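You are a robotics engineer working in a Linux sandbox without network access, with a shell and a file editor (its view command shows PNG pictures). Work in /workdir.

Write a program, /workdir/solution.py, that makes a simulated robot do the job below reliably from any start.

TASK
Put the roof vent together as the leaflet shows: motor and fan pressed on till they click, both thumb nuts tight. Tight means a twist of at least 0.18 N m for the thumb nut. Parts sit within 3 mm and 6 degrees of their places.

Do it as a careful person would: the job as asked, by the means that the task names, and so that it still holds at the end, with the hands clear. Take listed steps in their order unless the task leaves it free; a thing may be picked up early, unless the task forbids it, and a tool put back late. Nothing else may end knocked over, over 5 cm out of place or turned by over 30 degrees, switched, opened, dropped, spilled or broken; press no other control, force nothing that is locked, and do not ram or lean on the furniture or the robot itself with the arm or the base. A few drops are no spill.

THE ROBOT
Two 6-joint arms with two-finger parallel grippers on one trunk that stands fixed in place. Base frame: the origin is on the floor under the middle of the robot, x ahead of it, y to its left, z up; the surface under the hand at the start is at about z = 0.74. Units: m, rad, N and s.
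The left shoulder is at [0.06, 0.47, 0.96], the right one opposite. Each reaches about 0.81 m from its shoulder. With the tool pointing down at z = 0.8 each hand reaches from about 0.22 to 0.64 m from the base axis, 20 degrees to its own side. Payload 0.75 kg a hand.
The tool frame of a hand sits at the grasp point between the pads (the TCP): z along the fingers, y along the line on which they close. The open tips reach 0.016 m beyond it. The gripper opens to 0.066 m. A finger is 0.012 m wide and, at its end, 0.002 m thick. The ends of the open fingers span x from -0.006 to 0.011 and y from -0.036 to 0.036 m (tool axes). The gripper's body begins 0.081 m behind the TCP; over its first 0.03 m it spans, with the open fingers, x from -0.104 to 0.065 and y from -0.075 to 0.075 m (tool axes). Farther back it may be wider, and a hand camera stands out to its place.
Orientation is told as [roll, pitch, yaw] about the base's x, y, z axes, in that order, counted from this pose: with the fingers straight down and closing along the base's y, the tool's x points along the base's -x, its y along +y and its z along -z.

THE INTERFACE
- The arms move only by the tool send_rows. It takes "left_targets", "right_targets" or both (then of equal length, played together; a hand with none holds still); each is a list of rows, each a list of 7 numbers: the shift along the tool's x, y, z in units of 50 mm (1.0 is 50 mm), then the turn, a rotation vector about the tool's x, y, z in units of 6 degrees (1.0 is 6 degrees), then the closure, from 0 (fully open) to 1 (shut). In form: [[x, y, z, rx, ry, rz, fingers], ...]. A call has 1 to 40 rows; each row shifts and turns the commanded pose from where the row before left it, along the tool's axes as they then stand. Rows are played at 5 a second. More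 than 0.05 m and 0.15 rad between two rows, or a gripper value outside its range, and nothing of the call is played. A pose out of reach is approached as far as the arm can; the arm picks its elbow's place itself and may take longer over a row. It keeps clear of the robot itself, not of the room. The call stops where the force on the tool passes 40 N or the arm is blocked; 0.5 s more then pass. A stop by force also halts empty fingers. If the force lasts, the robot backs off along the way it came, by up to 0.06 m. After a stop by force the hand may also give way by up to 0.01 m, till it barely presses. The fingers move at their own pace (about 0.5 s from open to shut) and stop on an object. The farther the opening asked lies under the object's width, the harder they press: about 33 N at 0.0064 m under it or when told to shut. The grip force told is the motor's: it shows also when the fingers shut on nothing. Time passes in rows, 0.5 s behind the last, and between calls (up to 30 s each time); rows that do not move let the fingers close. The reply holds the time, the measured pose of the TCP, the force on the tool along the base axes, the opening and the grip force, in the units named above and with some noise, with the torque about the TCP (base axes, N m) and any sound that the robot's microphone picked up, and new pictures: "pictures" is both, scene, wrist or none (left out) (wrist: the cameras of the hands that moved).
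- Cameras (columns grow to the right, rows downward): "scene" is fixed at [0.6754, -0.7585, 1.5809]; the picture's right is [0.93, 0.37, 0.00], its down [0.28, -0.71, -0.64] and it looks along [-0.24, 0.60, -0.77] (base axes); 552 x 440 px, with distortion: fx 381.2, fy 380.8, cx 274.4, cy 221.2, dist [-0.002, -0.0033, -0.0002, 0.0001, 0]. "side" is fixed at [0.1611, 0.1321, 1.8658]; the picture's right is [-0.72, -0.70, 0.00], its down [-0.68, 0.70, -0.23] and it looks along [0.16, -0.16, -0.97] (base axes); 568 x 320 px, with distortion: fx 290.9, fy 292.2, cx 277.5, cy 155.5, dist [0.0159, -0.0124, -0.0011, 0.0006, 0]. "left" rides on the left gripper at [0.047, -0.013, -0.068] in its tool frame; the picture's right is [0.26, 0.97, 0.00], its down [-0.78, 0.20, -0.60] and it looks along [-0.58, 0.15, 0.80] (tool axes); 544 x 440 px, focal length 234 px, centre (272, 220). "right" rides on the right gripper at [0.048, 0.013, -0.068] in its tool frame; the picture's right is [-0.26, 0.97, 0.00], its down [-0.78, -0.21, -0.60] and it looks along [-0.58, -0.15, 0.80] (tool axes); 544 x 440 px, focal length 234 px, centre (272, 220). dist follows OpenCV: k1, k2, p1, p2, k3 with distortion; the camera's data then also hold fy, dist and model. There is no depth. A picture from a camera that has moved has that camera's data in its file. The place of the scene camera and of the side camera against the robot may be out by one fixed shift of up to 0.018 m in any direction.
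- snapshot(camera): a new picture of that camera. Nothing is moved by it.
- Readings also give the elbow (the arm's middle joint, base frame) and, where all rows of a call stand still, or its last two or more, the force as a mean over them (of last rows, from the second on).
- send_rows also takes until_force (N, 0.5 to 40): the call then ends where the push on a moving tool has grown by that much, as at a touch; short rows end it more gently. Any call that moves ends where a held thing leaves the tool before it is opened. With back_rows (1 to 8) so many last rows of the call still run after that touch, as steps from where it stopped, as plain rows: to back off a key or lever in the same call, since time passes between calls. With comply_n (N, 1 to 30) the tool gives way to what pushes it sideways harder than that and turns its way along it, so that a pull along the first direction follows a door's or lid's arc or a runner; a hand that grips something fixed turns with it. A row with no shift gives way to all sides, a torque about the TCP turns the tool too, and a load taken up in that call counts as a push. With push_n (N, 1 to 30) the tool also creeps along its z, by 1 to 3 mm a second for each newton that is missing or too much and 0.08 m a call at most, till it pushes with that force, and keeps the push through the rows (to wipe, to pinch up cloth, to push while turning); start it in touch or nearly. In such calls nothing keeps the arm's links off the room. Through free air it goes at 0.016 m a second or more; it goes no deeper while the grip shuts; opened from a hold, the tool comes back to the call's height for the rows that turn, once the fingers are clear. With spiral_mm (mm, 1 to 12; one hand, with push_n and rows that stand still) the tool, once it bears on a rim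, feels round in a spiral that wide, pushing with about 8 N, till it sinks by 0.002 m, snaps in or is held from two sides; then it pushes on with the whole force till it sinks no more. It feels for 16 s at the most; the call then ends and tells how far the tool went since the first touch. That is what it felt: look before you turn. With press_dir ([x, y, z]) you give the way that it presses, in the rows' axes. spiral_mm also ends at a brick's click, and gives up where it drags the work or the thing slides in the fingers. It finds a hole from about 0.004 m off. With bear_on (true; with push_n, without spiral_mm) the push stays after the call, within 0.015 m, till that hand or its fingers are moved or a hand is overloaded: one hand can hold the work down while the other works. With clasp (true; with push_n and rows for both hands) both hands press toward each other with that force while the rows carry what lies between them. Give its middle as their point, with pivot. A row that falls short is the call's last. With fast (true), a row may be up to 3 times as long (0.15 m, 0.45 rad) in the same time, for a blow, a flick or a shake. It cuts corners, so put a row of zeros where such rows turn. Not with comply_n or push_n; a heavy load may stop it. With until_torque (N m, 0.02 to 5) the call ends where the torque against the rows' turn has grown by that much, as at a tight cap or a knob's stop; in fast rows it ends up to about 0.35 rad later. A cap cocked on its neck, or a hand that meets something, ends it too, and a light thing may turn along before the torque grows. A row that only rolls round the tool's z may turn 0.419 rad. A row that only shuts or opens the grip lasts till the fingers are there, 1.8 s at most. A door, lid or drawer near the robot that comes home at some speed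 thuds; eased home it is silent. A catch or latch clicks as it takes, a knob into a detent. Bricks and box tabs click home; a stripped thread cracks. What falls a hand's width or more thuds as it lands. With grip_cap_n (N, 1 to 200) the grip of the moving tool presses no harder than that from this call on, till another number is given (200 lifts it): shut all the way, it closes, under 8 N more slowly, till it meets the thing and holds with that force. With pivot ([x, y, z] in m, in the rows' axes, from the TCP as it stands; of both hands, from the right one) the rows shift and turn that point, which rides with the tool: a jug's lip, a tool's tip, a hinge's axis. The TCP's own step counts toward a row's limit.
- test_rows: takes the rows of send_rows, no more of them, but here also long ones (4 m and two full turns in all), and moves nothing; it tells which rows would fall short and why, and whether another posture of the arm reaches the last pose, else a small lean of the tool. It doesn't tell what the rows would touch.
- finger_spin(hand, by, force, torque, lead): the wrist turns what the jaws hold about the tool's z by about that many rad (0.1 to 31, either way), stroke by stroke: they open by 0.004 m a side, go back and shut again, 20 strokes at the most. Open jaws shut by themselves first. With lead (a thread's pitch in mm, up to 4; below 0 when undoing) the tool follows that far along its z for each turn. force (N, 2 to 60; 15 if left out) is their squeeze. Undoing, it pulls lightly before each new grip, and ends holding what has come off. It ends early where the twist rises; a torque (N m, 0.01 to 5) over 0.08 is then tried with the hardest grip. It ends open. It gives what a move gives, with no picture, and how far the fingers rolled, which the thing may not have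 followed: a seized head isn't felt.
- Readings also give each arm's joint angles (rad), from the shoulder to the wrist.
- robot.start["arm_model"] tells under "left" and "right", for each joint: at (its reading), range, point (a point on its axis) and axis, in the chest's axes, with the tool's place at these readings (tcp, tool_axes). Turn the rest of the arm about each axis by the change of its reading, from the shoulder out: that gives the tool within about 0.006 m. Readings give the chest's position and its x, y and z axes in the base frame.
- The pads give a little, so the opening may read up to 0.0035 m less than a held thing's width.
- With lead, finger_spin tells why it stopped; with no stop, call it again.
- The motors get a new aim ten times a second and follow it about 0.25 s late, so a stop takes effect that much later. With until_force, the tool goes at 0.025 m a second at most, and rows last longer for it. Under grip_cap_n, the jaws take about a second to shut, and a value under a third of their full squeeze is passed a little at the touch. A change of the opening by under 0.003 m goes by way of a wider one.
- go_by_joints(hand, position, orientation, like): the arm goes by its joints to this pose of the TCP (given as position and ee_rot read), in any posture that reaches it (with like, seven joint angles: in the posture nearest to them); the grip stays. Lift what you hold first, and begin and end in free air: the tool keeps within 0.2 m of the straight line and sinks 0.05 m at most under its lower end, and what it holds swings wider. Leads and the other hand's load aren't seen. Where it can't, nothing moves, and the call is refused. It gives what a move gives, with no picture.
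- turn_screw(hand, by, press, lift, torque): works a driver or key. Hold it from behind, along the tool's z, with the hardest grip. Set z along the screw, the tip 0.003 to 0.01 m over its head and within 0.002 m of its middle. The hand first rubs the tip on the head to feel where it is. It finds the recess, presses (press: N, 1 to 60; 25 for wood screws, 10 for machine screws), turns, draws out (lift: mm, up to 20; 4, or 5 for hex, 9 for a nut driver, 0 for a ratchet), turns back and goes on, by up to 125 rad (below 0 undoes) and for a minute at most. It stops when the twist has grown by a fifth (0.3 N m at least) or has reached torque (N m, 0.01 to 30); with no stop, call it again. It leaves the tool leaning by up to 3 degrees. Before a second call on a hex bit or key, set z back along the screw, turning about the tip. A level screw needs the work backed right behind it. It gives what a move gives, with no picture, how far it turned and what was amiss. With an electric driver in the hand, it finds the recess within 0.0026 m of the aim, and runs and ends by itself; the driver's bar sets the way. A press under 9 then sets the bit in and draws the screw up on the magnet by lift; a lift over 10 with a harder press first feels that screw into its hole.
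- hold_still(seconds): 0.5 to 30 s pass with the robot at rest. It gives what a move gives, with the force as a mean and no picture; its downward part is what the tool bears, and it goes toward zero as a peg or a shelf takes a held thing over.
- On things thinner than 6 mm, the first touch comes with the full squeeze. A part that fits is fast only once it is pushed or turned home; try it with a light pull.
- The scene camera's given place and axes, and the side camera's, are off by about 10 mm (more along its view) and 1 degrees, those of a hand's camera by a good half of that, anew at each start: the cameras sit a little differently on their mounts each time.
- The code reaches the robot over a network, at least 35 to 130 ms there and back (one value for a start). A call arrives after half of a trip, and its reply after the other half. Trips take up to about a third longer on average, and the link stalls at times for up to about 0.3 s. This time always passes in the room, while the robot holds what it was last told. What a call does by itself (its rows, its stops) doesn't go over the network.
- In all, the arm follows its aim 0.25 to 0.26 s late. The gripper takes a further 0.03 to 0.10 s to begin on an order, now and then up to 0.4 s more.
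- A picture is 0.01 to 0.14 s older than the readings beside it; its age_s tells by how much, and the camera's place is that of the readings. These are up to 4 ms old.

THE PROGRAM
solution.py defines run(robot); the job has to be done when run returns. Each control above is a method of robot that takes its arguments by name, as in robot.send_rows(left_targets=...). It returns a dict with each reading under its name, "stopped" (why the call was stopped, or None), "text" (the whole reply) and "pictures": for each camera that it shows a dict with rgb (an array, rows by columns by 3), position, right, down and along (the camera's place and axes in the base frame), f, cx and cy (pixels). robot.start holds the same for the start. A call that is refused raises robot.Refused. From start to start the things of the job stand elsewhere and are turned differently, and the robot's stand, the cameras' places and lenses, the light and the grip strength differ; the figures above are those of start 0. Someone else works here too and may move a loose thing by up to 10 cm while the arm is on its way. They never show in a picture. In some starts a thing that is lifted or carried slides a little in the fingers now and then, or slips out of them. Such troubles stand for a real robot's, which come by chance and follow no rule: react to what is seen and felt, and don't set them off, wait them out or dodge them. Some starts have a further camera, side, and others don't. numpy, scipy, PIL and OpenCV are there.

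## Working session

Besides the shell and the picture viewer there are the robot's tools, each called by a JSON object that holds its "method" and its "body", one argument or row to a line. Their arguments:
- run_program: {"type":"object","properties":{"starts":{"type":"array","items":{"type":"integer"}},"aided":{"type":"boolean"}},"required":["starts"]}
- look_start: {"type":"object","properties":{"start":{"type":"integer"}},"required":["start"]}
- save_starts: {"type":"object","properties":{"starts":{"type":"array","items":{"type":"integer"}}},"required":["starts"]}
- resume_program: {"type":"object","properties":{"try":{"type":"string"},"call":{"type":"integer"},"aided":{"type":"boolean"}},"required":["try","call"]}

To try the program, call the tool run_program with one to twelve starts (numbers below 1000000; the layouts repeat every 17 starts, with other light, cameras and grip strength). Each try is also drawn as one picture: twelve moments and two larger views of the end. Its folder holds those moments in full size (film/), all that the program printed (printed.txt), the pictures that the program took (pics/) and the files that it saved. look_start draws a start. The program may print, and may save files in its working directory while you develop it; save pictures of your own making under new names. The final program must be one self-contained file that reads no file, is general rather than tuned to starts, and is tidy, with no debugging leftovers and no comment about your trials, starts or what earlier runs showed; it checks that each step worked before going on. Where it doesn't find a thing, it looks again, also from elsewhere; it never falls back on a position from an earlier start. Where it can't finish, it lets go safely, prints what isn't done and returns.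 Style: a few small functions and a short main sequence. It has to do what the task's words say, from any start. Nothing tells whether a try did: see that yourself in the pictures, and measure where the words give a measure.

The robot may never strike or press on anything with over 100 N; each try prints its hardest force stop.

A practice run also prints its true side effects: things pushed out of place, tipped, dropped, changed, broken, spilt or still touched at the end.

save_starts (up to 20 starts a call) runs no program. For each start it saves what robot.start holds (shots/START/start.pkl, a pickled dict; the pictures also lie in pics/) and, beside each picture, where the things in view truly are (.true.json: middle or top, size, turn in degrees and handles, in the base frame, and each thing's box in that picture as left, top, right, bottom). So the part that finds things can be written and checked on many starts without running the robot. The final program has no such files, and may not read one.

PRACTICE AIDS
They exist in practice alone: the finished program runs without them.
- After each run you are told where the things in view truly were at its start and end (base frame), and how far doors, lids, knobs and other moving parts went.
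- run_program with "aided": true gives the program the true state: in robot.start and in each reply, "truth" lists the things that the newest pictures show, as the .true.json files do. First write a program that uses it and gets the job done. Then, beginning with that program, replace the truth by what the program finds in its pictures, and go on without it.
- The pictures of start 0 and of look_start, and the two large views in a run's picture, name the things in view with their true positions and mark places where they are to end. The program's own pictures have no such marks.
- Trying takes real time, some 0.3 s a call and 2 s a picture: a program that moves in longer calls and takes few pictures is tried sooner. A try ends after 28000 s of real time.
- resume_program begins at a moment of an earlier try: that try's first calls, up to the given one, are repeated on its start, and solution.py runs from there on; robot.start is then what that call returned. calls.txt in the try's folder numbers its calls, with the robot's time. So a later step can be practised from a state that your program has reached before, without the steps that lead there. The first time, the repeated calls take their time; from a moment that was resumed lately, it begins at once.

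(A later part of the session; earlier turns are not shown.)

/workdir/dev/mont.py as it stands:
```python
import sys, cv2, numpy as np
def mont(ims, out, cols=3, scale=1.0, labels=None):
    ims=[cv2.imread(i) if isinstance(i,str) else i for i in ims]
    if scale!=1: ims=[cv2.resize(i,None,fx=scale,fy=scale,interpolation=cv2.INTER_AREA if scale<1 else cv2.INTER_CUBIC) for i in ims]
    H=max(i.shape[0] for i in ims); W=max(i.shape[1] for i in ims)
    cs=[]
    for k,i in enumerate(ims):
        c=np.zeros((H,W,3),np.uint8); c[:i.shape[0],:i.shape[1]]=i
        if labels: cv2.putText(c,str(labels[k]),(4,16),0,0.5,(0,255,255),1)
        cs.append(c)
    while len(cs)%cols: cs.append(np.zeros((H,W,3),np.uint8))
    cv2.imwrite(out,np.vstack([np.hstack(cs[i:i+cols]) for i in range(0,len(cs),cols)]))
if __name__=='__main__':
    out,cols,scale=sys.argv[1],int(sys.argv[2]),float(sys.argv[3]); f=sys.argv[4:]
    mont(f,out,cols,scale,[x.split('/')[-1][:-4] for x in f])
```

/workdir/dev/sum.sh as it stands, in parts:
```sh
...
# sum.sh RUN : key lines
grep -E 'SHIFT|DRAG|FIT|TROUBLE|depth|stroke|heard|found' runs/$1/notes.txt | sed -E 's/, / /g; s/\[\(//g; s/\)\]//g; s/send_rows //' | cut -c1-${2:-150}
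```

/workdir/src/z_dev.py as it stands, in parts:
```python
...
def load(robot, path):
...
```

{"method": "run_program", "body": {
  "starts": [0,3,7,8,14],
  "aided": true
}}

```text
start 0: the program ran to its end; ended at 1848 s after 1500 calls; force stops 0; side effects: none; picture: runs/031_start0/film.png
truly, at the start (base frame, m): vent base middle [0.505, 0.007, 0.794], turned -100.0 degrees; fly screen middle [0.498, 0.261, 0.749], turned 87.0 degrees; vent dome middle [0.492, -0.404, 0.765], turned -122.0 degrees; spacer middle [0.354, -0.146, 0.76], turned -21.0 degrees; spacer middle [0.302, -0.414, 0.76], turned -37.0 degrees; fan motor middle [0.372, 0.171, 0.76], turned -45.0 degrees; fan middle [0.343, 0.301, 0.753], turned 92.0 degrees; thumb nut middle [0.313, 0.023, 0.747], turned -31.0 degrees; thumb nut middle [0.299, -0.16, 0.747], turned 30.0 degrees
truly, at the end (base frame, m): vent base middle [0.322, 0.007, 0.794], turned -105.0 degrees; fly screen middle [0.323, 0.007, 0.758], turned -6.0 degrees; vent dome middle [0.321, 0.006, 0.845], turned -105.0 degrees; spacer middle [0.343, 0.086, 0.81], turned -7.0 degrees; spacer middle [0.302, -0.072, 0.81], turned 4.0 degrees; fan middle [0.323, 0.008, 0.81], turned 61.0 degrees; thumb nut middle [0.302, -0.073, 0.842], turned -57.0 degrees; thumb nut middle [0.343, 0.086, 0.842], turned 39.0 degrees
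trouble at 57 shift nut the nut is not where it was
trouble at 237 fit screen the hand did not get round the screen
DONE

start 3: the program ran to its end; ended at 1983 s after 1844 calls; force stops 0; side effects: none; picture: runs/031_start3/film.png
truly, at the start (base frame, m): vent base middle [0.452, -0.05, 0.794], turned -89.0 degrees; fly screen middle [0.529, 0.163, 0.749], turned -9.0 degrees; vent dome middle [0.526, -0.394, 0.765], turned -170.0 degrees; spacer middle [0.319, -0.26, 0.76], turned -171.0 degrees; spacer middle [0.301, 0.022, 0.76], turned 159.0 degrees; fan motor middle [0.342, 0.152, 0.76], turned 167.0 degrees; fan middle [0.357, 0.299, 0.753], turned -111.0 degrees; thumb nut middle [0.298, -0.128, 0.747], turned -164.0 degrees; thumb nut middle [0.55, -0.198, 0.747], turned -124.0 degrees
truly, at the end (base frame, m): vent base middle [0.324, 0.012, 0.794], turned -108.0 degrees; fly screen middle [0.324, 0.012, 0.758], turned -22.0 degrees; vent dome middle [0.324, 0.011, 0.845], turned -108.0 degrees; spacer middle [0.298, -0.066, 0.81], turned -151.0 degrees; spacer middle [0.351, 0.089, 0.81], turned 140.0 degrees; fan motor middle [0.324, 0.012, 0.788], turned 176.0 degrees; fan middle [0.323, 0.011, 0.81], turned -142.0 degrees; thumb nut middle [0.35, 0.09, 0.842], turned -145.0 degrees; thumb nut middle [0.298, -0.066, 0.842], turned -121.0 degrees
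DONE

start 7: the program ran to its end; ended at 84 s after 48 calls; force stops 0; side effects: none; picture: runs/031_start7/film.png
truly, at the start (base frame, m): vent base middle [0.412, -0.005, 0.794], turned 93.0 degrees; fly screen middle [0.458, 0.279, 0.749], turned -171.0 degrees; vent dome middle [0.425, -0.25, 0.765], turned 97.0 degrees; spacer middle [0.552, 0.025, 0.76], turned 143.0 degrees; spacer middle [0.28, 0.043, 0.76], turned -25.0 degrees; fan motor middle [0.325, 0.177, 0.76], turned -152.0 degrees; fan middle [0.303, 0.366, 0.753], turned 143.0 degrees; thumb nut middle [0.318, -0.408, 0.747], turned -33.0 degrees; thumb nut middle [0.224, -0.214, 0.747], turned 95.0 degrees
truly, at the end (base frame, m): vent base middle [0.412, -0.005, 0.794], turned 93.0 degrees; fly screen middle [0.458, 0.279, 0.749], turned -171.0 degrees; vent dome middle [0.425, -0.25, 0.765], turned 97.0 degrees; spacer middle [0.552, 0.025, 0.76], turned 143.0 degrees; spacer middle [0.28, 0.043, 0.76], turned -25.0 degrees; fan motor middle [0.325, 0.177, 0.76], turned -152.0 degrees; fan middle [0.303, 0.366, 0.753], turned 143.0 degrees; thumb nut middle [0.318, -0.408, 0.747], turned -33.0 degrees; thumb nut middle [0.224, -0.214, 0.747], turned 95.0 degrees
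^^^^^^^^^^^^^
  File "solution.py", line 1052, in assemble
    job.survey(job.parts[1:])
    ~~~~~~~~~~^^^^^^^^^^^^^^^
  File "solution.py", line 731, in survey
    raise Trouble('not to be seen: ' + ', '.join(part.kind for part in missing if not part.known))
<run_path>.Trouble: not to be seen: nut

start 8: the program ran to its end; ended at 2378 s after 2466 calls; force stops 0; side effects: none; picture: runs/031_start8/film.png
truly, at the start (base frame, m): vent base middle [0.549, -0.025, 0.794], turned 174.0 degrees; fly screen middle [0.599, 0.168, 0.749], turned -102.0 degrees; vent dome middle [0.495, -0.469, 0.765], turned -79.0 degrees; spacer middle [0.318, 0.081, 0.76], turned -71.0 degrees; spacer middle [0.297, 0.138, 0.76], turned 93.0 degrees; fan motor middle [0.372, 0.13, 0.76], turned 157.0 degrees; fan middle [0.418, 0.247, 0.753], turned 30.0 degrees; thumb nut middle [0.428, -0.177, 0.747], turned 36.0 degrees; thumb nut middle [0.44, -0.3, 0.747], turned 62.0 degrees
truly, at the end (base frame, m): vent base middle [0.347, 0.01, 0.794], turned 110.0 degrees; fly screen middle [0.347, 0.01, 0.758], turned -72.0 degrees; vent dome middle [0.348, 0.01, 0.845], turned -70.0 degrees; spacer middle [0.319, 0.087, 0.81], turned -70.0 degrees; spacer middle [0.375, -0.067, 0.81], turned 86.0 degrees; fan motor middle [0.347, 0.01, 0.788], turned -172.0 degrees; fan middle [0.349, 0.01, 0.81], turned -2.0 degrees; thumb nut middle [0.318, 0.087, 0.842], turned 61.0 degrees; thumb nut middle [0.375, -0.067, 0.842], turned 91.0 degrees
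trouble at 215 shift nut the nut is not where it was
trouble at 835 fit screen the screen cannot be brought to its place
trouble at 1646 fit nut the nut would not go on
DONE

start 14: the program ran to its end; ended at 1636 s after 1521 calls; force stops 0; side effects: none; picture: runs/031_start14/film.png
truly, at the start (base frame, m): vent base middle [0.474, 0.048, 0.794], turned -93.0 degrees; fly screen middle [0.484, 0.297, 0.749], turned -110.0 degrees; vent dome middle [0.465, -0.242, 0.765], turned -80.0 degrees; spacer middle [0.405, 0.196, 0.76], turned -86.0 degrees; spacer middle [0.316, -0.26, 0.76], turned 153.0 degrees; fan motor middle [0.291, -0.101, 0.76], turned 55.0 degrees; fan middle [0.361, 0.457, 0.753], turned 22.0 degrees; thumb nut middle [0.225, 0.1, 0.747], turned 134.0 degrees; thumb nut middle [0.333, -0.01, 0.747], turned 80.0 degrees
truly, at the end (base frame, m): vent base middle [0.338, -0.012, 0.794], turned -93.0 degrees; fly screen middle [0.338, -0.012, 0.758], turned 160.0 degrees; vent dome middle [0.338, -0.013, 0.845], turned -93.0 degrees; spacer middle [0.342, 0.069, 0.81], turned -125.0 degrees; spacer middle [0.334, -0.094, 0.81], turned -171.0 degrees; fan motor middle [0.338, -0.012, 0.788], turned 108.0 degrees; fan middle [0.34, -0.013, 0.81], turned -42.0 degrees; thumb nut middle [0.334, -0.094, 0.842], turned 93.0 degrees; thumb nut middle [0.354, 0.058, 0.842], turned 45.0 degrees
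DONE
```

```bash
cd /workdir; for s in 14 0; do echo == $s; grep -E 'TROUBLE|depth|stroke|FIT nut' runs/031_start$s/notes.txt | sed -E 's/, / /g; s/\[\(//g; s/\)\]//g' | cut -c1-200 | tail -42; done
```

```text
== 14
#441   depth 23.4 of 26 [0.344 -0.011 0.758] 167.0 0 0.749 [0.344 -0.012 0.794] -86.0 0 0.74
#514   depth 7.0 of 8 [0.344 -0.012 0.788] 115.0 0 0.767 [0.344 -0.012 0.794] -86.0 0 0.74
#583   depth 0.2 of 11 [0.346 -0.014 0.82] -34.0 0 0.806 [0.344 -0.012 0.794] -86.0 0 0.74
#612   depth 0.6 of 11 [0.346 -0.013 0.819] -35.0 1 0.805 [0.344 -0.012 0.794] -86.0 0 0.74
#639   depth -1.8 of 11 [0.348 -0.014 0.821] -34.0 1 0.807 [0.344 -0.011 0.794] -86.0 0 0.74
#671   depth 9.1 of 11 [0.345 -0.012 0.81] -34.0 0 0.797 [0.344 -0.011 0.794] -86.0 0 0.74
#756   depth 58.1 of 59 [0.338 0.071 0.81] -118.0 1 0.79) ([0.316 -0.26 0.76] 153.0 0 0.74 [0.344 -0.011 0.794] -86.0 0 0.74
#842   depth 58.6 of 59 [0.338 0.071 0.81] -118.0 0 0.79) ([0.349 -0.093 0.81] -163.0 1 0.79 [0.344 -0.011 0.794] -86.0 0 0.74
#914   depth 17.0 of 17 [0.345 -0.01 0.845] -86.0 0 0.82 [0.344 -0.011 0.794] -86.0 0 0.74
#926 FIT nut 1 left lean 0
#987   depth 11.0 of 8 [0.356 0.069 0.845] 74.0 2 0.837 [0.344 -0.011 0.794] -86.0 0 0.74
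#999 FIT nut -1 left lean 20
#1058   depth 7.8 of 8 [0.35 -0.092 0.848] 129.0 0 0.841) ([0.356 0.069 0.843] 73.0 0 0.835 [0.344 -0.011 0.795] -85.0 0 0.74
#1108   stroke 0 0.067 [ 76.7 -17.7  98.7] [0.34 -0.087 0.848] 125.0 0 0.841) ([0.355 0.062 0.845] 120.0 2 0.837 [0.34 -0.005 0.794] -90.0 0 0.74
#1146   stroke 1 0.067 [ 69.7 -17.8  98. ] [0.338 -0.089 0.848] 125.0 0 0.841) ([0.349 0.062 0.843] 88.0 1 0.836 [0.339 -0.007 0.794] -90.0 0 0.74
#1182   stroke 2 0.067 [71.2 -5.2 97.4] [0.338 -0.089 0.848] 124.0 0 0.841) ([0.35 0.062 0.843] 50.0 2 0.835 [0.339 -0.007 0.795] -90.0 0 0.74
#1225   stroke 0 0.088 [-80.  -10.4 101. ] [0.338 -0.089 0.848] 168.0 0 0.84) ([0.351 0.063 0.842] 48.0 0 0.835 [0.339 -0.007 0.794] -90.0 0 0.74
#1267   stroke 0 0.086 [-79.6 -10.6 100.9] [0.337 -0.09 0.847] -147.0 0 0.839) ([0.352 0.062 0.842] 47.0 0 0.835 [0.339 -0.008 0.794] -91.0 0 0.74
#1308   stroke 0 0.093 [-79.8  -9.7 100.6] [0.337 -0.091 0.846] -102.0 0 0.838) ([0.352 0.061 0.842] 47.0 0 0.835 [0.339 -0.009 0.794] -91.0 0 0.74
#1347   stroke 0 0.084 [-79.8 -10.1 100. ] [0.336 -0.092 0.845] -57.0 0 0.837) ([0.353 0.06 0.842] 47.0 0 0.835 [0.339 -0.01 0.794] -92.0 0 0.74
#1388   stroke 0 0.09 [-79.6 -10.1  99.3] [0.336 -0.093 0.844] -12.0 0 0.837) ([0.354 0.059 0.842] 46.0 0 0.835 [0.339 -0.011 0.794] -92.0 0 0.74
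#1428   stroke 0 0.088 [-79.4 -10.3  98.6] [0.336 -0.094 0.843] 33.0 0 0.836) ([0.354 0.058 0.842] 46.0 0 0.835 [0.339 -0.012 0.794] -92.0 0 0.74
#1473   stroke 1 0.087 [-79.5 -10.6  98. ] [0.335 -0.094 0.842] 99.0 0 0.835) ([0.354 0.058 0.842] 46.0 0 0.835 [0.339 -0.012 0.794] -92.0 0 0.74
#1508   stroke 2 0.087 [-79.3 -10.4  96.9] [0.335 -0.094 0.842] 94.0 0 0.835) ([0.354 0.058 0.842] 46.0 0 0.835 [0.339 -0.012 0.794] -93.0 0 0.74
== 0
#56 TROUBLE shift nut the nut is not where it was
#236 TROUBLE fit screen the hand did not get round the screen
#309   depth 23.5 of 26 [0.327 0.011 0.758] -3.0 1 0.748 [0.326 0.011 0.794] -102.0 0 0.74
#378   depth 5.6 of 8 [0.327 0.012 0.788] -91.0 1 0.768 [0.326 0.011 0.794] -102.0 0 0.74
#447   depth 8.9 of 11 [0.327 0.013 0.811] 64.0 1 0.797 [0.326 0.011 0.794] -102.0 0 0.74
#531   depth 59.0 of 59 [0.344 0.092 0.81] -6.0 1 0.79) ([0.302 -0.414 0.76] -37.0 0 0.74 [0.326 0.012 0.795] -103.0 0 0.74
#617   depth 58.8 of 59 [0.344 0.092 0.81] -6.0 0 0.79) ([0.307 -0.067 0.81] 5.0 1 0.79 [0.325 0.013 0.794] -103.0 0 0.74
#685   depth 13.2 of 17 [0.324 0.012 0.849] -104.0 1 0.823 [0.325 0.013 0.794] -103.0 0 0.74
#696 FIT nut 1 right lean 20
#749   depth 1.0 of 8 [0.346 0.095 0.857] 70.0 4 0.848 [0.325 0.013 0.794] -103.0 0 0.74
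#781   depth 10.2 of 8 [0.344 0.093 0.848] 70.0 0 0.841 [0.325 0.013 0.795] -103.0 0 0.74
#794 FIT nut -1 right lean 0
#852   depth 8.7 of 8 [0.306 -0.067 0.848] -29.0 0 0.841) ([0.344 0.092 0.848] 70.0 0 0.841 [0.325 0.012 0.794] -104.0 0 0.74
#892   stroke 0 0.1 [ 79.2   0.9 101. ] [0.306 -0.067 0.848] -29.0 0 0.841) ([0.343 0.093 0.848] 117.0 0 0.84 [0.325 0.013 0.794] -103.0 0 0.74
#932   stroke 0 0.098 [ 82.7  -0.1 100.7] [0.306 -0.066 0.848] -28.0 0 0.841) ([0.343 0.094 0.847] 161.0 0 0.839 [0.324 0.014 0.794] -103.0 0 0.74
#972   stroke 0 0.097 [ 82.8  -0.1 100.3] [0.308 -0.065 0.848] -28.0 0 0.841) ([0.342 0.095 0.846] -153.0 0 0.838 [0.325 0.015 0.794] -102.0 0 0.74
#1011   stroke 0 0.096 [82.7  0.  99.7] [0.308 -0.065 0.848] -28.0 0 0.841) ([0.341 0.095 0.845] -108.0 0 0.837 [0.325 0.015 0.794] -102.0 0 0.74
#1051   stroke 0 0.096 [82.7 -0.1 98.8] [0.308 -0.065 0.848] -28.0 0 0.841) ([0.341 0.095 0.844] -62.0 0 0.837 [0.325 0.015 0.794] -102.0 0 0.74
#1091   stroke 0 0.096 [82.6  0.4 97.9] [0.308 -0.065 0.848] -27.0 0 0.841) ([0.34 0.096 0.843] -19.0 0 0.836 [0.324 0.015 0.794] -101.0 0 0.74
#1135   stroke 1 0.097 [82.9  0.7 97.5] [0.308 -0.065 0.848] -27.0 0 0.841) ([0.34 0.096 0.842] 49.0 0 0.835 [0.324 0.015 0.794] -101.0 0 0.74
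#1168   stroke 2 0.097 [82.8 -0.6 96.4] [0.307 -0.065 0.848] -27.0 0 0.841) ([0.34 0.096 0.842] 43.0 0 0.835 [0.324 0.015 0.794] -101.0 0 0.74
#1209   stroke 0 0.075 [-81.    0.2 100.8] [0.306 -0.064 0.848] 21.0 0 0.84) ([0.34 0.097 0.842] 42.0 0 0.835 [0.323 0.016 0.794] -102.0 0 0.74
#1249   stroke 0 0.089 [-80.2   0.3 100.5] [0.306 -0.064 0.847] 66.0 0 0.839) ([0.34 0.096 0.842] 42.0 0 0.835 [0.323 0.016 0.794] -102.0 0 0.74
#1289   stroke 0 0.079 [-80.1   0.2  99.7] [0.305 -0.067 0.846] 112.0 0 0.838) ([0.343 0.092 0.842] 41.0 0 0.835 [0.324 0.012 0.794] -103.0 0 0.74
#1329   stroke 0 0.08 [-80.    0.8  99.1] [0.305 -0.068 0.845] 156.0 0 0.837) ([0.342 0.092 0.842] 41.0 0 0.835 [0.323 0.012 0.794] -103.0 0 0.74
#1370   stroke 0 0.08 [-80.1   0.   98.2] [0.304 -0.069 0.844] -158.0 0 0.837) ([0.343 0.09 0.842] 40.0 0 0.835 [0.324 0.011 0.794] -104.0 0 0.74
#1411   stroke 0 0.079 [-80.    0.3  97.4] [0.304 -0.07 0.843] -113.0 0 0.836) ([0.343 0.089 0.842] 40.0 0 0.835 [0.324 0.01 0.794] -104.0 0 0.74
#1453   stroke 1 0.081 [-80.1   0.5  96.4] [0.303 -0.072 0.842] -57.0 0 0.835) ([0.343 0.087 0.842] 40.0 0 0.835 [0.323 0.007 0.794] -104.0 0 0.74
#1487   stroke 2 0.081 [-80.4   0.5  95.5] [0.302 -0.072 0.842] -57.0 0 0.835) ([0.343 0.086 0.842] 39.0 0 0.835 [0.323 0.007 0.794] -105.0 0 0.74
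```

View /workdir/runs/031_start14/film.png

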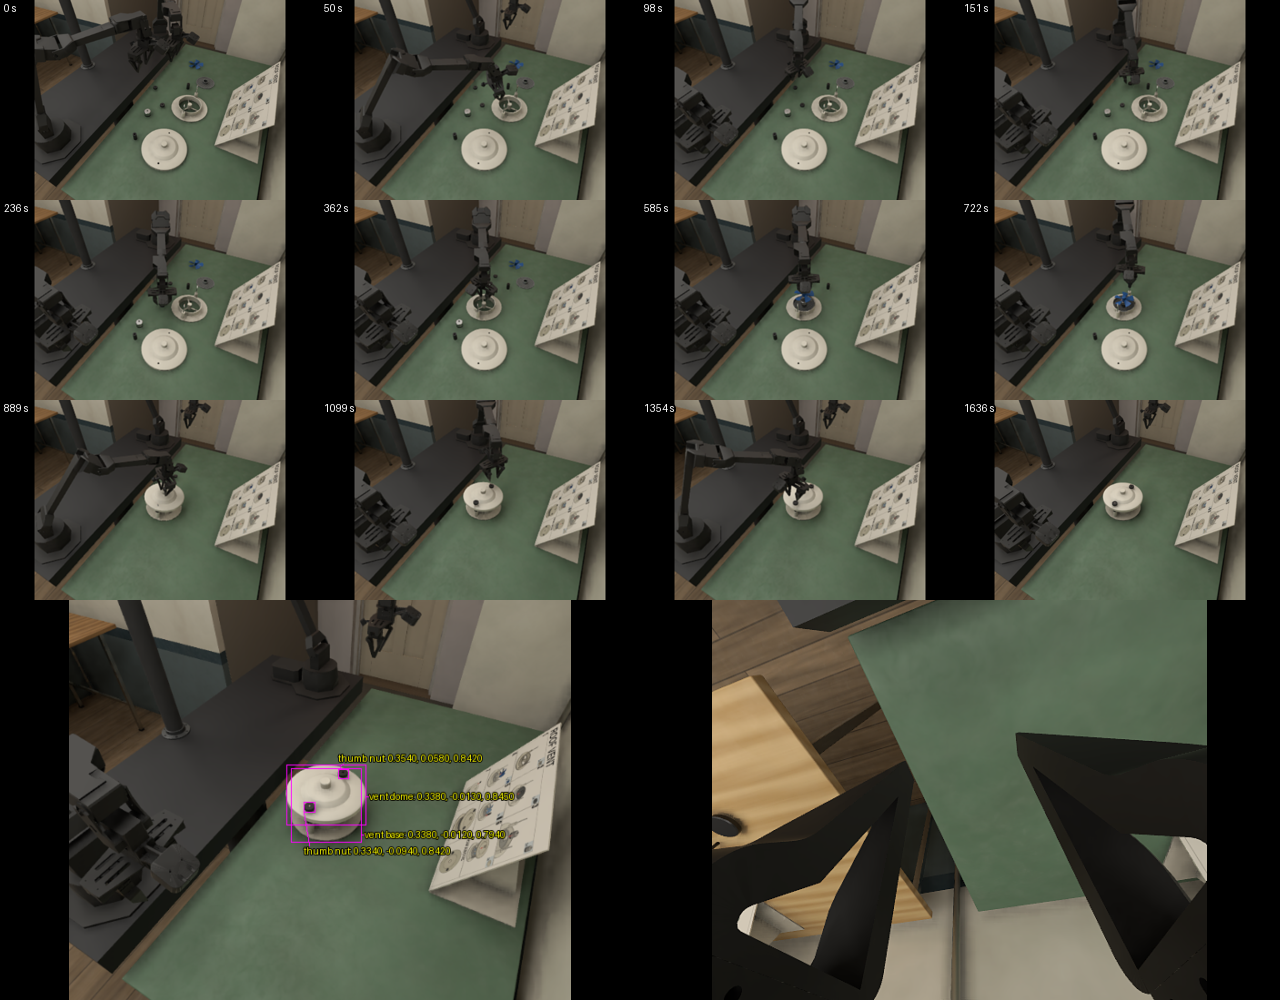

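```bash
cd /workdir; awk '{k=substr($1,2)+0} k>=905 && k<=1000' runs/031_start14/notes.txt | grep -vE ' down ' | cut -c1-150; ls runs/031_start14/o9[0-9][0-9]_*; head -5 runs/031_start14/calls.txt; tail -3 runs/031_start14/calls.txt
```

```text
#914   depth 17.0 of 17 [([0.345, -0.01, 0.845], -86.0, 0, 0.82)] [([0.344, -0.011, 0.794], -86.0, 0, 0.74)]
#924 SAVED step6
#925 test_rows every row is in reach
#926 test_rows left hand would fall short: row 1, 2 (row 1: the arm would meet the other arm; short by 0.02 m and 0.052 rad; no clear posture reaches 
#926 FIT nut 1 left lean 0
#931   sight base 0.81 [ 1.3 -1.2  0. ] [ 0. -0.  1.]
#935   sight nut 0.71 [-0.9 -0.8  0. ] [ 0.  0. -0.]
#938   sight nut 0.68 [0. 0. 0.] [ 0. -0.  0.]
#945   sight nut 0.64 [-0.6  0.   0. ] [ 0. -0. -0.]
#950   sight nut 0.62 [-0.  0.  0.] [0. 0. 0.]
#954   sight nut 0.62 [ 0. -0.  0.] [0. 0. 0.]
#955   width 0.0268 miss [ 0.3 -0.6  0.3]
#956   sight nut 0.58 [0. 0. 0.] [-0.  0. -0.]
#963   held [ 3.5  0.1 22. ] [-0.7 -0.4]
#966   sight nut 0.58 [ 0.3 -0.3  0. ] [-0. -0.  0.]
#966   sight base 0.83 [-1.   0.1  0. ] [-0.  0. -9.]
#969   sight nut 0.57 [ 0.3 -0.3  0. ] [0. 0. 0.]
#969   sight base 0.83 [-0. -0.  0.] [ 0.  0. -9.]
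#975   sight nut 0.59 [ 0.3  0.3 -0. ] [-0. -0. -0.]
#975   sight base 0.82 [-0.4  0.4  0. ] [ 0. -0. -9.]
#979   sight nut 0.61 [-0.  0.  0.] [ 0. -0.  0.]
#979   sight base 0.82 [-0.8  0.1  0. ] [ 0.  0. -0.]
#987   depth 11.0 of 8 [([0.356, 0.069, 0.845], 74.0, 2, 0.837)] [([0.344, -0.011, 0.794], -86.0, 0, 0.74)]
#997 SAVED step7
#998 test_rows every row is in reach
#999 test_rows every row is in reach
#999 FIT nut -1 left lean 20
runs/031_start14/o903_check_dome.jpg
runs/031_start14/o931_check_base.jpg
runs/031_start14/o935_check_nut.jpg
runs/031_start14/o938_check_nut.jpg
runs/031_start14/o945_check_nut.jpg
runs/031_start14/o950_check_nut.jpg
runs/031_start14/o954_check_nut.jpg
runs/031_start14/o956_check_nut.jpg
runs/031_start14/o966_check_nut.jpg
runs/031_start14/o969_check_nut.jpg
runs/031_start14/o975_check_nut.jpg
runs/031_start14/o979_check_nut.jpg
1 1.9 s go_by_joints
2 3.9 s go_by_joints
3 6.5 s send_rows
4 7.3 s send_rows
5 9.0 s send_rows
1519 1629.1 s send_rows
1520 1629.9 s send_rows
1521 1636.3 s send_rows
```

```bash
cd /workdir; python3 dev/mont.py view/m.png 2 0.65 runs/031_start14/o931_check_base.jpg runs/031_start14/o966_check_nut.jpg runs/031_start14/o969_check_nut.jpg runs/031_start14/o979_check_nut.jpg
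```

```text
(no output)
```

View /workdir/view/m.png

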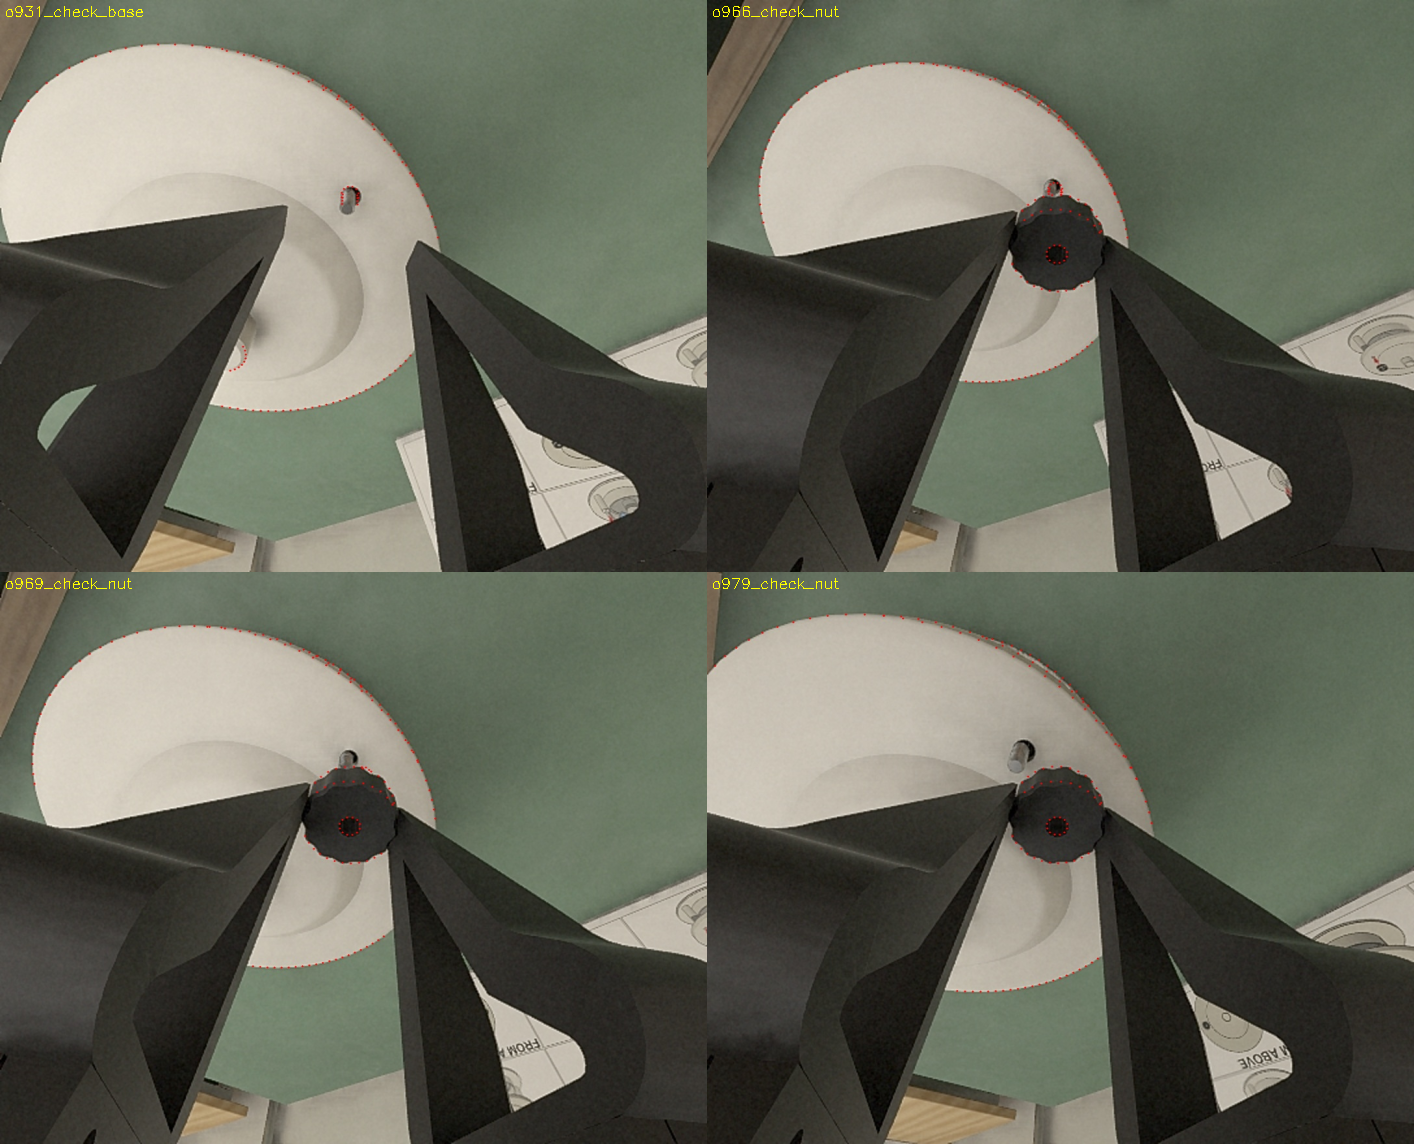

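```bash
cd /workdir; for s in 0 3 8 14; do echo == $s; python3 - $s <<'E'
import sys,re
cur=[]
for l in open('runs/031_start%s/notes.txt'%sys.argv[1]):
    w=l.split()
    if len(w)>2 and w[1]=='roll': cur.append('%s:%d'%(w[2],round(float(w[3])*100)))
    if len(w)>2 and w[1]=='stroke':
        if w[2]!='0' or len(cur)>9: print(w[0],w[2],w[3],' '.join(cur))
        cur=[]
E
done; grep -E 'TROUBLE|depth|SHIFT|DRAG|FIT' runs/031_start8/notes.txt | sed -E 's/, / /g; s/\[\(//g; s/\)\]//g' | cut -c1-130
```

```text
== 0
#1135 1 0.097 118:12 78:10 38:9 -2:11 -42:10 -82:13 -122:21 -125:23 -128:27 -131:31 -134:34 -137:37
#1168 2 0.097 155:-28 154:41
#1453 1 0.081 -118:8 -77:14 -38:11 2:12 42:10 82:9 122:18 147:-32 148:41
#1487 2 0.081 -154:-30 -153:38
== 3
#1475 1 0.084 117:12 77:8 37:10 -3:7 -43:12 -83:17 -122:27 -125:29 -128:32 -131:30 -134:24 -137:27 -140:28 -143:36
#1509 2 0.084 155:-33 154:38
#1797 1 0.091 -118:7 -78:8 -37:8 3:6 42:9 82:8 122:22 125:27 128:29 131:33 134:35 137:32 140:24 144:17 146:26 149:39
#1831 2 0.091 -152:-31 -151:24 -149:39
== 8
#2096 1 0.092 118:11 78:14 38:11 -2:10 -42:8 -82:9 -122:19 -149:-26 -151:44
#2130 2 0.092 150:-34 149:37
#2418 1 0.077 -118:6 -78:6 -37:7 2:10 42:8 82:6 122:25 126:25 128:27 131:34 134:25 138:19 140:23 143:30 146:36
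#2452 2 0.077 -153:-31 -153:35
== 14
#1108 0 0.067 116:13 111:-10 109:12 106:26 103:17 100:9 97:6 94:2 53:6 14:6 -26:5 -66:7 -106:8 -146:3 -158:8
#1146 1 0.067 129:-5 127:22 124:47
#1182 2 0.067 124:0 122:22 120:47
#1473 1 0.087 -118:11 -77:6 -37:4 3:5 43:4 82:10 122:19 125:20 128:24 131:30 134:32 137:37
#1508 2 0.087 -156:-29 -155:39
#52 SHIFT spacer [0.321 0.081] [0.29 0.22] left lean 0
#112 SHIFT motor [0.375 0.129] [0.31 0.32] left lean 0
#176 DRAG right 1 [ 0.551 -0.025] -6 [-0.099 -0.016 -0.   ] lean 44
#211 SHIFT nut [ 0.43  -0.177] [ 0.31 -0.2 ] right lean 0
#214 TROUBLE shift nut the nut is not where it was
#227 SHIFT nut [ 0.367 -0.228] [ 0.31 -0.22] right lean 0
#288 DRAG right 1 [ 0.47  -0.047] -12 [-0.1   -0.009  0.   ] lean 20
#323 DRAG right 1 [ 0.386 -0.06 ] -17 [-0.1    0.002  0.   ] lean 0
#364 DRAG left -1 [ 0.303 -0.061] -24 [0.07  0.071 0.   ] lean 0
#402 DRAG right 1 [ 0.344 -0.008] -38 [-0.073 -0.023  0.   ] lean 0
#437 DRAG left -1 [ 0.298 -0.023] -53 [0.086 0.04  0.   ] lean 0
#534 SHIFT screen [0.602 0.168] [0.55 0.16] left lean 12
#655 SHIFT screen [0.551 0.16 ] [0.55 0.16] left lean 4
#776 SHIFT screen [0.551 0.16 ] [0.55 0.16] left lean 4
#834 TROUBLE fit screen the screen cannot be brought to its place
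#845 FIT screen 0 left lean 0
#903   depth 23.8 of 26 [0.352 0.009 0.758] -68.0 0 0.749 [0.352 0.009 0.794] 114.0 0 0.74
#916 FIT motor 0 left lean 0
#973   depth 7.0 of 8 [0.352 0.008 0.788] -168.0 0 0.767 [0.352 0.008 0.794] 114.0 0 0.74
#985 FIT fan 0 left lean 0
#1042   depth 8.8 of 11 [0.354 0.008 0.811] 2.0 1 0.797 [0.352 0.008 0.794] 114.0 0 0.74
#1054 FIT spacer -1 left lean 0
#1127   depth 58.4 of 59 [0.319 0.083 0.81] -66.0 1 0.79) ([0.297 0.138 0.76] 93.0 0 0.74 [0.352 0.008 0.794] 114.0 0 0.74
#1139 FIT spacer 1 left lean 20
#1191   depth 0.5 of 59 [0.318 0.084 0.81] -66.0 0 0.79) ([0.387 -0.068 0.867] 89.0 1 0.847 [0.352 0.008 0.795] 114.0 0 0.74
#1236   depth 58.0 of 59 [0.318 0.083 0.81] -66.0 0 0.79) ([0.386 -0.067 0.81] 90.0 1 0.79 [0.352 0.008 0.795] 114.0 0 0.74
#1250 FIT dome 0 right lean 4
#1311   depth 17.4 of 17 [0.353 0.008 0.845] -65.0 0 0.819 [0.352 0.008 0.794] 115.0 0 0.74
#1323 FIT nut -1 right lean 16
#1376   depth -0.0 of 8 [0.318 0.084 0.856] 95.0 3 0.848 [0.352 0.008 0.794] 115.0 0 0.74
#1403   depth -1.1 of 8 [0.318 0.087 0.857] 95.0 3 0.848 [0.352 0.008 0.794] 115.0 0 0.74
#1432   depth 0.2 of 8 [0.318 0.083 0.855] 95.0 3 0.847 [0.352 0.008 0.795] 115.0 0 0.74
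#1461   depth -1.1 of 8 [0.319 0.084 0.856] 95.0 3 0.848 [0.352 0.008 0.794] 115.0 0 0.74
#1491   depth -1.4 of 8 [0.317 0.087 0.857] 95.0 3 0.848 [0.352 0.008 0.794] 115.0 0 0.74
#1520   depth 0.2 of 8 [0.318 0.083 0.855] 95.0 4 0.847 [0.352 0.008 0.795] 115.0 0 0.74
#1547   depth -1.5 of 8 [0.32 0.085 0.857] 95.0 4 0.848 [0.352 0.008 0.794] 115.0 0 0.74
#1575   depth -1.6 of 8 [0.316 0.085 0.857] 95.0 5 0.848 [0.352 0.008 0.794] 115.0 0 0.74
#1604   depth -0.3 of 8 [0.319 0.083 0.855] 95.0 3 0.847 [0.352 0.008 0.794] 115.0 0 0.74
#1634   depth -1.5 of 8 [0.319 0.089 0.857] 95.0 3 0.848 [0.352 0.008 0.794] 115.0 0 0.74
#1645 TROUBLE fit nut the nut would not go on
#1688 FIT nut -1 right lean 16
#1742   depth 7.4 of 8 [0.318 0.084 0.848] 94.0 0 0.841 [0.352 0.009 0.795] 114.0 0 0.74
#1754 FIT nut 1 right lean 0
#1811   depth 8.3 of 8 [0.318 0.085 0.848] 94.0 0 0.841) ([0.385 -0.065 0.848] 117.0 0 0.841 [0.352 0.01 0.794] 114.0 0 0.74
```

```bash
cd /workdir; cat > dev/tr.py <<'E'
import sys,pickle
run,name,a,b=sys.argv[1],sys.argv[2],int(sys.argv[3]),int(sys.argv[4])
L=pickle.load(open('runs/%s/log.pkl'%run,'rb'))
N={}
for l in open('runs/%s/notes.txt'%run):
    w=l.split()
    if w and w[0][0]=='#' and (w[1] in('width','held','depth') or w[1]=='sight' and w[2]==name): N.setdefault(int(w[0][1:]),[]).append(' '.join(w[1:])[:60])
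for k in range(a,b):
    t=[(x['centre'],x['yaw'],x['tilt']) for x in L[k][2].get('truth') or [] if x['name'].endswith(name)]
    if t or k in N: print(k,str(t).replace(',','') if t else '',*N.get(k,[]))
E
python3 dev/tr.py 031_start8 nut 1330 1440 | cut -c1-190; awk '{k=substr($1,2)+0} k>=1364 && k<=1376' runs/031_start8/notes.txt | grep down | cut -c1-100
```

```text
1330 [([0.306 -0.22 0.747] 46.0 0) ([0.44 -0.3 0.747] 62.0 0)]
1331 [([0.306 -0.22 0.747] 46.0 0) ([0.44 -0.3 0.747] 62.0 0)] sight nut 0.71 [-0.7 0.5 0. ] [0. 0. 0.]
1332 [([0.306 -0.22 0.747] 46.0 0) ([0.44 -0.3 0.747] 62.0 0)]
1333 [([0.306 -0.22 0.747] 46.0 0) ([0.44 -0.3 0.747] 62.0 0)]
1334 [([0.306 -0.22 0.747] 46.0 0) ([0.44 -0.3 0.747] 62.0 0)] sight nut 0.71 [-0. 0. 0.] [-0. -0. 0.]
1335 [([0.306 -0.22 0.747] 46.0 0) ([0.44 -0.3 0.747] 62.0 0)]
1336 [([0.306 -0.22 0.747] 46.0 0) ([0.44 -0.3 0.747] 62.0 0)]
1337 [([0.306 -0.22 0.747] 46.0 0) ([0.44 -0.3 0.747] 62.0 0)]
1338 [([0.306 -0.22 0.747] 46.0 0) ([0.44 -0.3 0.747] 62.0 0)]
1339 [([0.306 -0.22 0.747] 46.0 0) ([0.44 -0.3 0.747] 62.0 0)]
1340 [([0.306 -0.22 0.747] 46.0 0) ([0.44 -0.3 0.747] 62.0 0)]
1341 [([0.306 -0.22 0.747] 46.0 0) ([0.44 -0.3 0.747] 62.0 0)] sight nut 0.71 [ 0. -0.5 -0. ] [ 0. -0. -0.]
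1342 [([0.306 -0.22 0.747] 46.0 0) ([0.44 -0.3 0.747] 62.0 0)]
1343 [([0.306 -0.22 0.747] 46.0 0) ([0.44 -0.3 0.747] 62.0 0)]
1344 [([0.306 -0.22 0.747] 46.0 0) ([0.44 -0.3 0.747] 62.0 0)]
1345 [([0.306 -0.22 0.747] 46.0 0) ([0.44 -0.3 0.747] 62.0 0)] sight nut 0.68 [-0. 0.5 0. ] [-0. -0. -0.]
1346 [([0.306 -0.22 0.747] 46.0 0) ([0.44 -0.3 0.747] 62.0 0)]
1347 [([0.306 -0.22 0.747] 46.0 0) ([0.44 -0.3 0.747] 62.0 0)]
1348 [([0.306 -0.22 0.747] 46.0 0) ([0.44 -0.3 0.747] 62.0 0)]
1349 [([0.306 -0.22 0.747] 46.0 0) ([0.44 -0.3 0.747] 62.0 0)]
1350 [([0.306 -0.22 0.747] 46.0 0) ([0.44 -0.3 0.747] 62.0 0)] sight nut 0.67 [0. 0. 0.] [ 0. 0. -0.]
1351 [([0.306 -0.22 0.747] 45.0 0) ([0.44 -0.3 0.747] 62.0 0)] width 0.0269 miss [1.4 0.5 0.4]
1352 [([0.306 -0.22 0.747] 45.0 0) ([0.44 -0.3 0.747] 62.0 0)] sight nut 0.67 [ 0. -0.4 0. ] [-0. -0. 0.]
1353 [([0.304 -0.222 0.748] 45.0 1) ([0.44 -0.3 0.747] 62.0 0)]
1354 [([0.303 -0.223 0.749] 46.0 1) ([0.44 -0.3 0.747] 62.0 0)]
1355 [([0.304 -0.222 0.754] 46.0 1) ([0.44 -0.3 0.747] 62.0 0)]
1356 [([0.305 -0.222 0.759] 46.0 1) ([0.44 -0.3 0.747] 62.0 0)]
1357 [([0.305 -0.222 0.763] 45.0 1) ([0.44 -0.3 0.747] 62.0 0)]
1358 [([0.304 -0.221 0.768] 45.0 1) ([0.44 -0.3 0.747] 62.0 0)]
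1359 [([0.301 -0.222 0.78] 46.0 1) ([0.44 -0.3 0.747] 62.0 0)] held [ 7.5 -0.1 22.9] [-15.6 0.1]
1360 [([0.298 -0.227 0.897] 45.0 3) ([0.44 -0.3 0.747] 62.0 0)]
1361 [([0.319 0.078 0.902] 95.0 2) ([0.44 -0.3 0.747] 62.0 0)]
1362 [([0.319 0.078 0.902] 95.0 2) ([0.44 -0.3 0.747] 62.0 0)] sight nut 0.66 [-0. 0.4 -0. ] [-0. 0. 0.]
1363 [([0.319 0.079 0.885] 95.0 1) ([0.44 -0.3 0.747] 62.0 0)]
1364 [([0.319 0.079 0.884] 95.0 1) ([0.44 -0.3 0.747] 62.0 0)] sight nut 0.66 [-0. 0.4 0. ] [ 0. 0. -0.]
1365 [([0.318 0.08 0.876] 95.0 1) ([0.44 -0.3 0.747] 62.0 0)]
1366 [([0.317 0.081 0.875] 95.0 1) ([0.44 -0.3 0.747] 62.0 0)] sight nut 0.68 [ 0. -0. 0.] [ 0. -0. -0.]
1367 [([0.316 0.082 0.867] 95.0 0) ([0.44 -0.3 0.747] 62.0 0)]
1368 [([0.316 0.082 0.867] 95.0 0) ([0.44 -0.3 0.747] 62.0 0)] sight nut 0.68 [-0. 0.4 0. ] [-0. -0. 0.]
1369 [([0.317 0.084 0.866] 95.0 1) ([0.44 -0.3 0.747] 62.0 0)]
1370 [([0.317 0.083 0.861] 95.0 2) ([0.44 -0.3 0.747] 62.0 0)]
1371 [([0.317 0.084 0.861] 95.0 2) ([0.44 -0.3 0.747] 62.0 0)]
1372 [([0.318 0.083 0.859] 95.0 2) ([0.44 -0.3 0.747] 62.0 0)]
1373 [([0.319 0.084 0.859] 95.0 2) ([0.44 -0.3 0.747] 62.0 0)]
1374 [([0.318 0.084 0.857] 95.0 3) ([0.44 -0.3 0.747] 62.0 0)]
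1375 [([0.318 0.084 0.856] 95.0 3) ([0.44 -0.3 0.747] 62.0 0)]
1376 [([0.318 0.084 0.856] 95.0 3) ([0.44 -0.3 0.747] 62.0 0)] depth -0.0 of 8 [([0.318, 0.084, 0.856], 95.0, 3, 0.848)] [(
1377 [([0.318 0.083 0.856] 95.0 3) ([0.44 -0.3 0.747] 62.0 0)]
1378 [([0.317 0.082 0.855] 95.0 2) ([0.44 -0.3 0.747] 62.0 0)]
1379 [([0.316 0.082 0.859] 95.0 2) ([0.44 -0.3 0.747] 62.0 0)]
1380 [([0.317 0.085 0.864] 95.0 3) ([0.44 -0.3 0.747] 62.0 0)]
1381 [([0.316 0.083 0.864] 95.0 2) ([0.44 -0.3 0.747] 62.0 0)]
1382 [([0.317 0.083 0.869] 95.0 2) ([0.44 -0.3 0.747] 62.0 0)]
1383 [([0.318 0.083 0.874] 95.0 2) ([0.44 -0.3 0.747] 62.0 0)]
1384 [([0.317 0.078 0.878] 95.0 1) ([0.44 -0.3 0.747] 62.0 0)]
1385 [([0.316 0.08 0.894] 95.0 1) ([0.44 -0.3 0.747] 62.0 0)]
1386 [([0.316 0.08 0.895] 95.0 1) ([0.44 -0.3 0.747] 62.0 0)] sight nut 0.69 [0. 0. 0.] [ 0. 0. -0.]
1387 [([0.318 0.083 0.891] 95.0 2) ([0.44 -0.3 0.747] 62.0 0)]
1388 [([0.318 0.083 0.891] 95.0 2) ([0.44 -0.3 0.747] 62.0 0)] sight nut 0.69 [-0. 0.4 0. ] [-0. 0. -0.]
1389 [([0.316 0.084 0.883] 95.0 2) ([0.44 -0.3 0.747] 62.0 0)]
1390 [([0.316 0.084 0.878] 95.0 2) ([0.44 -0.3 0.747] 62.0 0)]
1391 [([0.317 0.085 0.875] 95.0 3) ([0.44 -0.3 0.747] 62.0 0)]
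1392 [([0.317 0.085 0.875] 95.0 3) ([0.44 -0.3 0.747] 62.0 0)] sight nut 0.68 [-0. 0.4 0. ] [ 0. -0. -0.]
1393 [([0.318 0.085 0.872] 95.0 3) ([0.44 -0.3 0.747] 62.0 0)]
1394 [([0.318 0.084 0.868] 95.0 3) ([0.44 -0.3 0.747] 62.0 0)]
1395 [([0.318 0.084 0.867] 95.0 3) ([0.44 -0.3 0.747] 62.0 0)]
1396 [([0.318 0.085 0.868] 95.0 3) ([0.44 -0.3 0.747] 62.0 0)]
1397 [([0.319 0.085 0.866] 95.0 3) ([0.44 -0.3 0.747] 62.0 0)]
1398 [([0.318 0.084 0.863] 95.0 3) ([0.44 -0.3 0.747] 62.0 0)]
1399 [([0.317 0.084 0.862] 95.0 3) ([0.44 -0.3 0.747] 62.0 0)] sight nut 0.67 [0. 0. 0.] [ 0. 0. -0.]
1400 [([0.318 0.085 0.86] 95.0 3) ([0.44 -0.3 0.747] 62.0 0)]
1401 [([0.317 0.085 0.857] 95.0 3) ([0.44 -0.3 0.747] 62.0 0)]
1402 [([0.317 0.085 0.857] 95.0 3) ([0.44 -0.3 0.747] 62.0 0)]
1403 [([0.318 0.087 0.857] 95.0 3) ([0.44 -0.3 0.747] 62.0 0)] depth -1.1 of 8 [([0.318, 0.087, 0.857], 95.0, 3, 0.848)] [(
1404 [([0.318 0.087 0.857] 95.0 3) ([0.44 -0.3 0.747] 62.0 0)]
1405 [([0.317 0.085 0.857] 95.0 3) ([0.44 -0.3 0.747] 62.0 0)]
1406 [([0.316 0.081 0.857] 95.0 2) ([0.44 -0.3 0.747] 62.0 0)]
1407 [([0.317 0.084 0.861] 95.0 2) ([0.44 -0.3 0.747] 62.0 0)]
1408 [([0.318 0.086 0.866] 95.0 2) ([0.44 -0.3 0.747] 62.0 0)]
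1409 [([0.316 0.086 0.867] 95.0 2) ([0.44 -0.3 0.747] 62.0 0)]
1410 [([0.317 0.087 0.868] 95.0 2) ([0.44 -0.3 0.747] 62.0 0)]
1411 [([0.317 0.086 0.869] 95.0 2) ([0.44 -0.3 0.747] 62.0 0)]
1412 [([0.316 0.087 0.872] 95.0 2) ([0.44 -0.3 0.747] 62.0 0)]
1413 [([0.318 0.088 0.882] 95.0 3) ([0.44 -0.3 0.747] 62.0 0)]
1414 [([0.315 0.083 0.882] 95.0 2) ([0.44 -0.3 0.747] 62.0 0)]
1415 [([0.313 0.079 0.89] 96.0 1) ([0.44 -0.3 0.747] 62.0 0)]
1416 [([0.313 0.079 0.891] 96.0 1) ([0.44 -0.3 0.747] 62.0 0)] sight nut 0.68 [-0. 0.4 0. ] [ 0. 0. -0.]
1417 [([0.314 0.082 0.881] 95.0 1) ([0.44 -0.3 0.747] 62.0 0)]
1418 [([0.314 0.081 0.88] 95.0 1) ([0.44 -0.3 0.747] 62.0 0)] sight nut 0.68 [-0. 0. 0.] [-0. -0. 0.]
1419 [([0.315 0.083 0.875] 95.0 2) ([0.44 -0.3 0.747] 62.0 0)]
1420 [([0.315 0.083 0.875] 95.0 2) ([0.44 -0.3 0.747] 62.0 0)] sight nut 0.69 [0. 0. 0.] [-0. -0. -0.]
1421 [([0.316 0.084 0.873] 95.0 2) ([0.44 -0.3 0.747] 62.0 0)]
1422 [([0.316 0.083 0.868] 95.0 3) ([0.44 -0.3 0.747] 62.0 0)]
1423 [([0.317 0.083 0.867] 95.0 3) ([0.44 -0.3 0.747] 62.0 0)]
1424 [([0.317 0.083 0.865] 95.0 3) ([0.44 -0.3 0.747] 62.0 0)]
1425 [([0.317 0.083 0.865] 95.0 3) ([0.44 -0.3 0.747] 62.0 0)] sight nut 0.68 [0. 0. 0.] [ 0. 0. -0.]
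1426 [([0.318 0.083 0.865] 95.0 3) ([0.44 -0.3 0.747] 62.0 0)]
1427 [([0.318 0.084 0.863] 95.0 3) ([0.44 -0.3 0.747] 62.0 0)]
1428 [([0.318 0.084 0.861] 95.0 3) ([0.44 -0.3 0.747] 62.0 0)]
1429 [([0.317 0.084 0.859] 95.0 4) ([0.44 -0.3 0.747] 62.0 0)]
1430 [([0.317 0.083 0.856] 95.0 4) ([0.44 -0.3 0.747] 62.0 0)]
1431 [([0.317 0.083 0.856] 95.0 3) ([0.44 -0.3 0.747] 62.0 0)]
1432 [([0.318 0.083 0.855] 95.0 3) ([0.44 -0.3 0.747] 62.0 0)] depth 0.2 of 8 [([0.318, 0.083, 0.855], 95.0, 3, 0.847)] [([
1433 [([0.318 0.083 0.855] 95.0 3) ([0.44 -0.3 0.747] 62.0 0)]
1434 [([0.316 0.081 0.856] 95.0 2) ([0.44 -0.3 0.747] 62.0 0)]
1435 [([0.316 0.082 0.857] 95.0 2) ([0.44 -0.3 0.747] 62.0 0)]
1436 [([0.316 0.082 0.86] 95.0 2) ([0.44 -0.3 0.747] 62.0 0)]
1437 [([0.317 0.083 0.861] 95.0 3) ([0.44 -0.3 0.747] 62.0 0)]
1438 [([0.317 0.081 0.862] 95.0 2) ([0.44 -0.3 0.747] 62.0 0)]
1439 [([0.318 0.082 0.867] 95.0 3) ([0.44 -0.3 0.747] 62.0 0)]
#1365    down [ -0.1   2.6 -19.8] [ 1.9 -0.8  0.1] [3.1, 5.6, -0.5]
#1367    down [  1.8   1.6 -10.8] [ 1.8 -0.8 -0.1] [4.2, 7.7, -1.1]
#1369    down [ 1.  -0.1 -9.8] [ 1.5 -0.2 -0.2] [4.1, 6.4, -0.5]
#1370    down [ 0.9  0.1 -5.3] [ 0.7 -0.2 -0.2] [2.8, 7.8, -0.3]
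#1371    down [ 0.7 -0.3 -4.6] [ 0.5 -0.1 -0. ] [2.7, 4.4, -0.8]
#1372    down [-0.1 -0.2 -3.3] [ 0.3 -0.2  0.1] [3.0, 6.0, 0.5]
#1373    down [-0.6 -0.6 -2.9] [0.1 0.  0.1] [1.9, 5.7, 0.3]
#1374    down [-0.4 -0.6 -0.9] [ 0.1  0.2 -0.3] [0.7, 3.2, -0.7]
#1375    down [-0.4 -0.4 -0.1] [0.  0.2 0.1] [2.5, 3.2, 4.6]
#1376    down [-0.5 -0.4 -0. ] [-0.1  0.3  0.1] [1.6, 1.2, 6.5]
```

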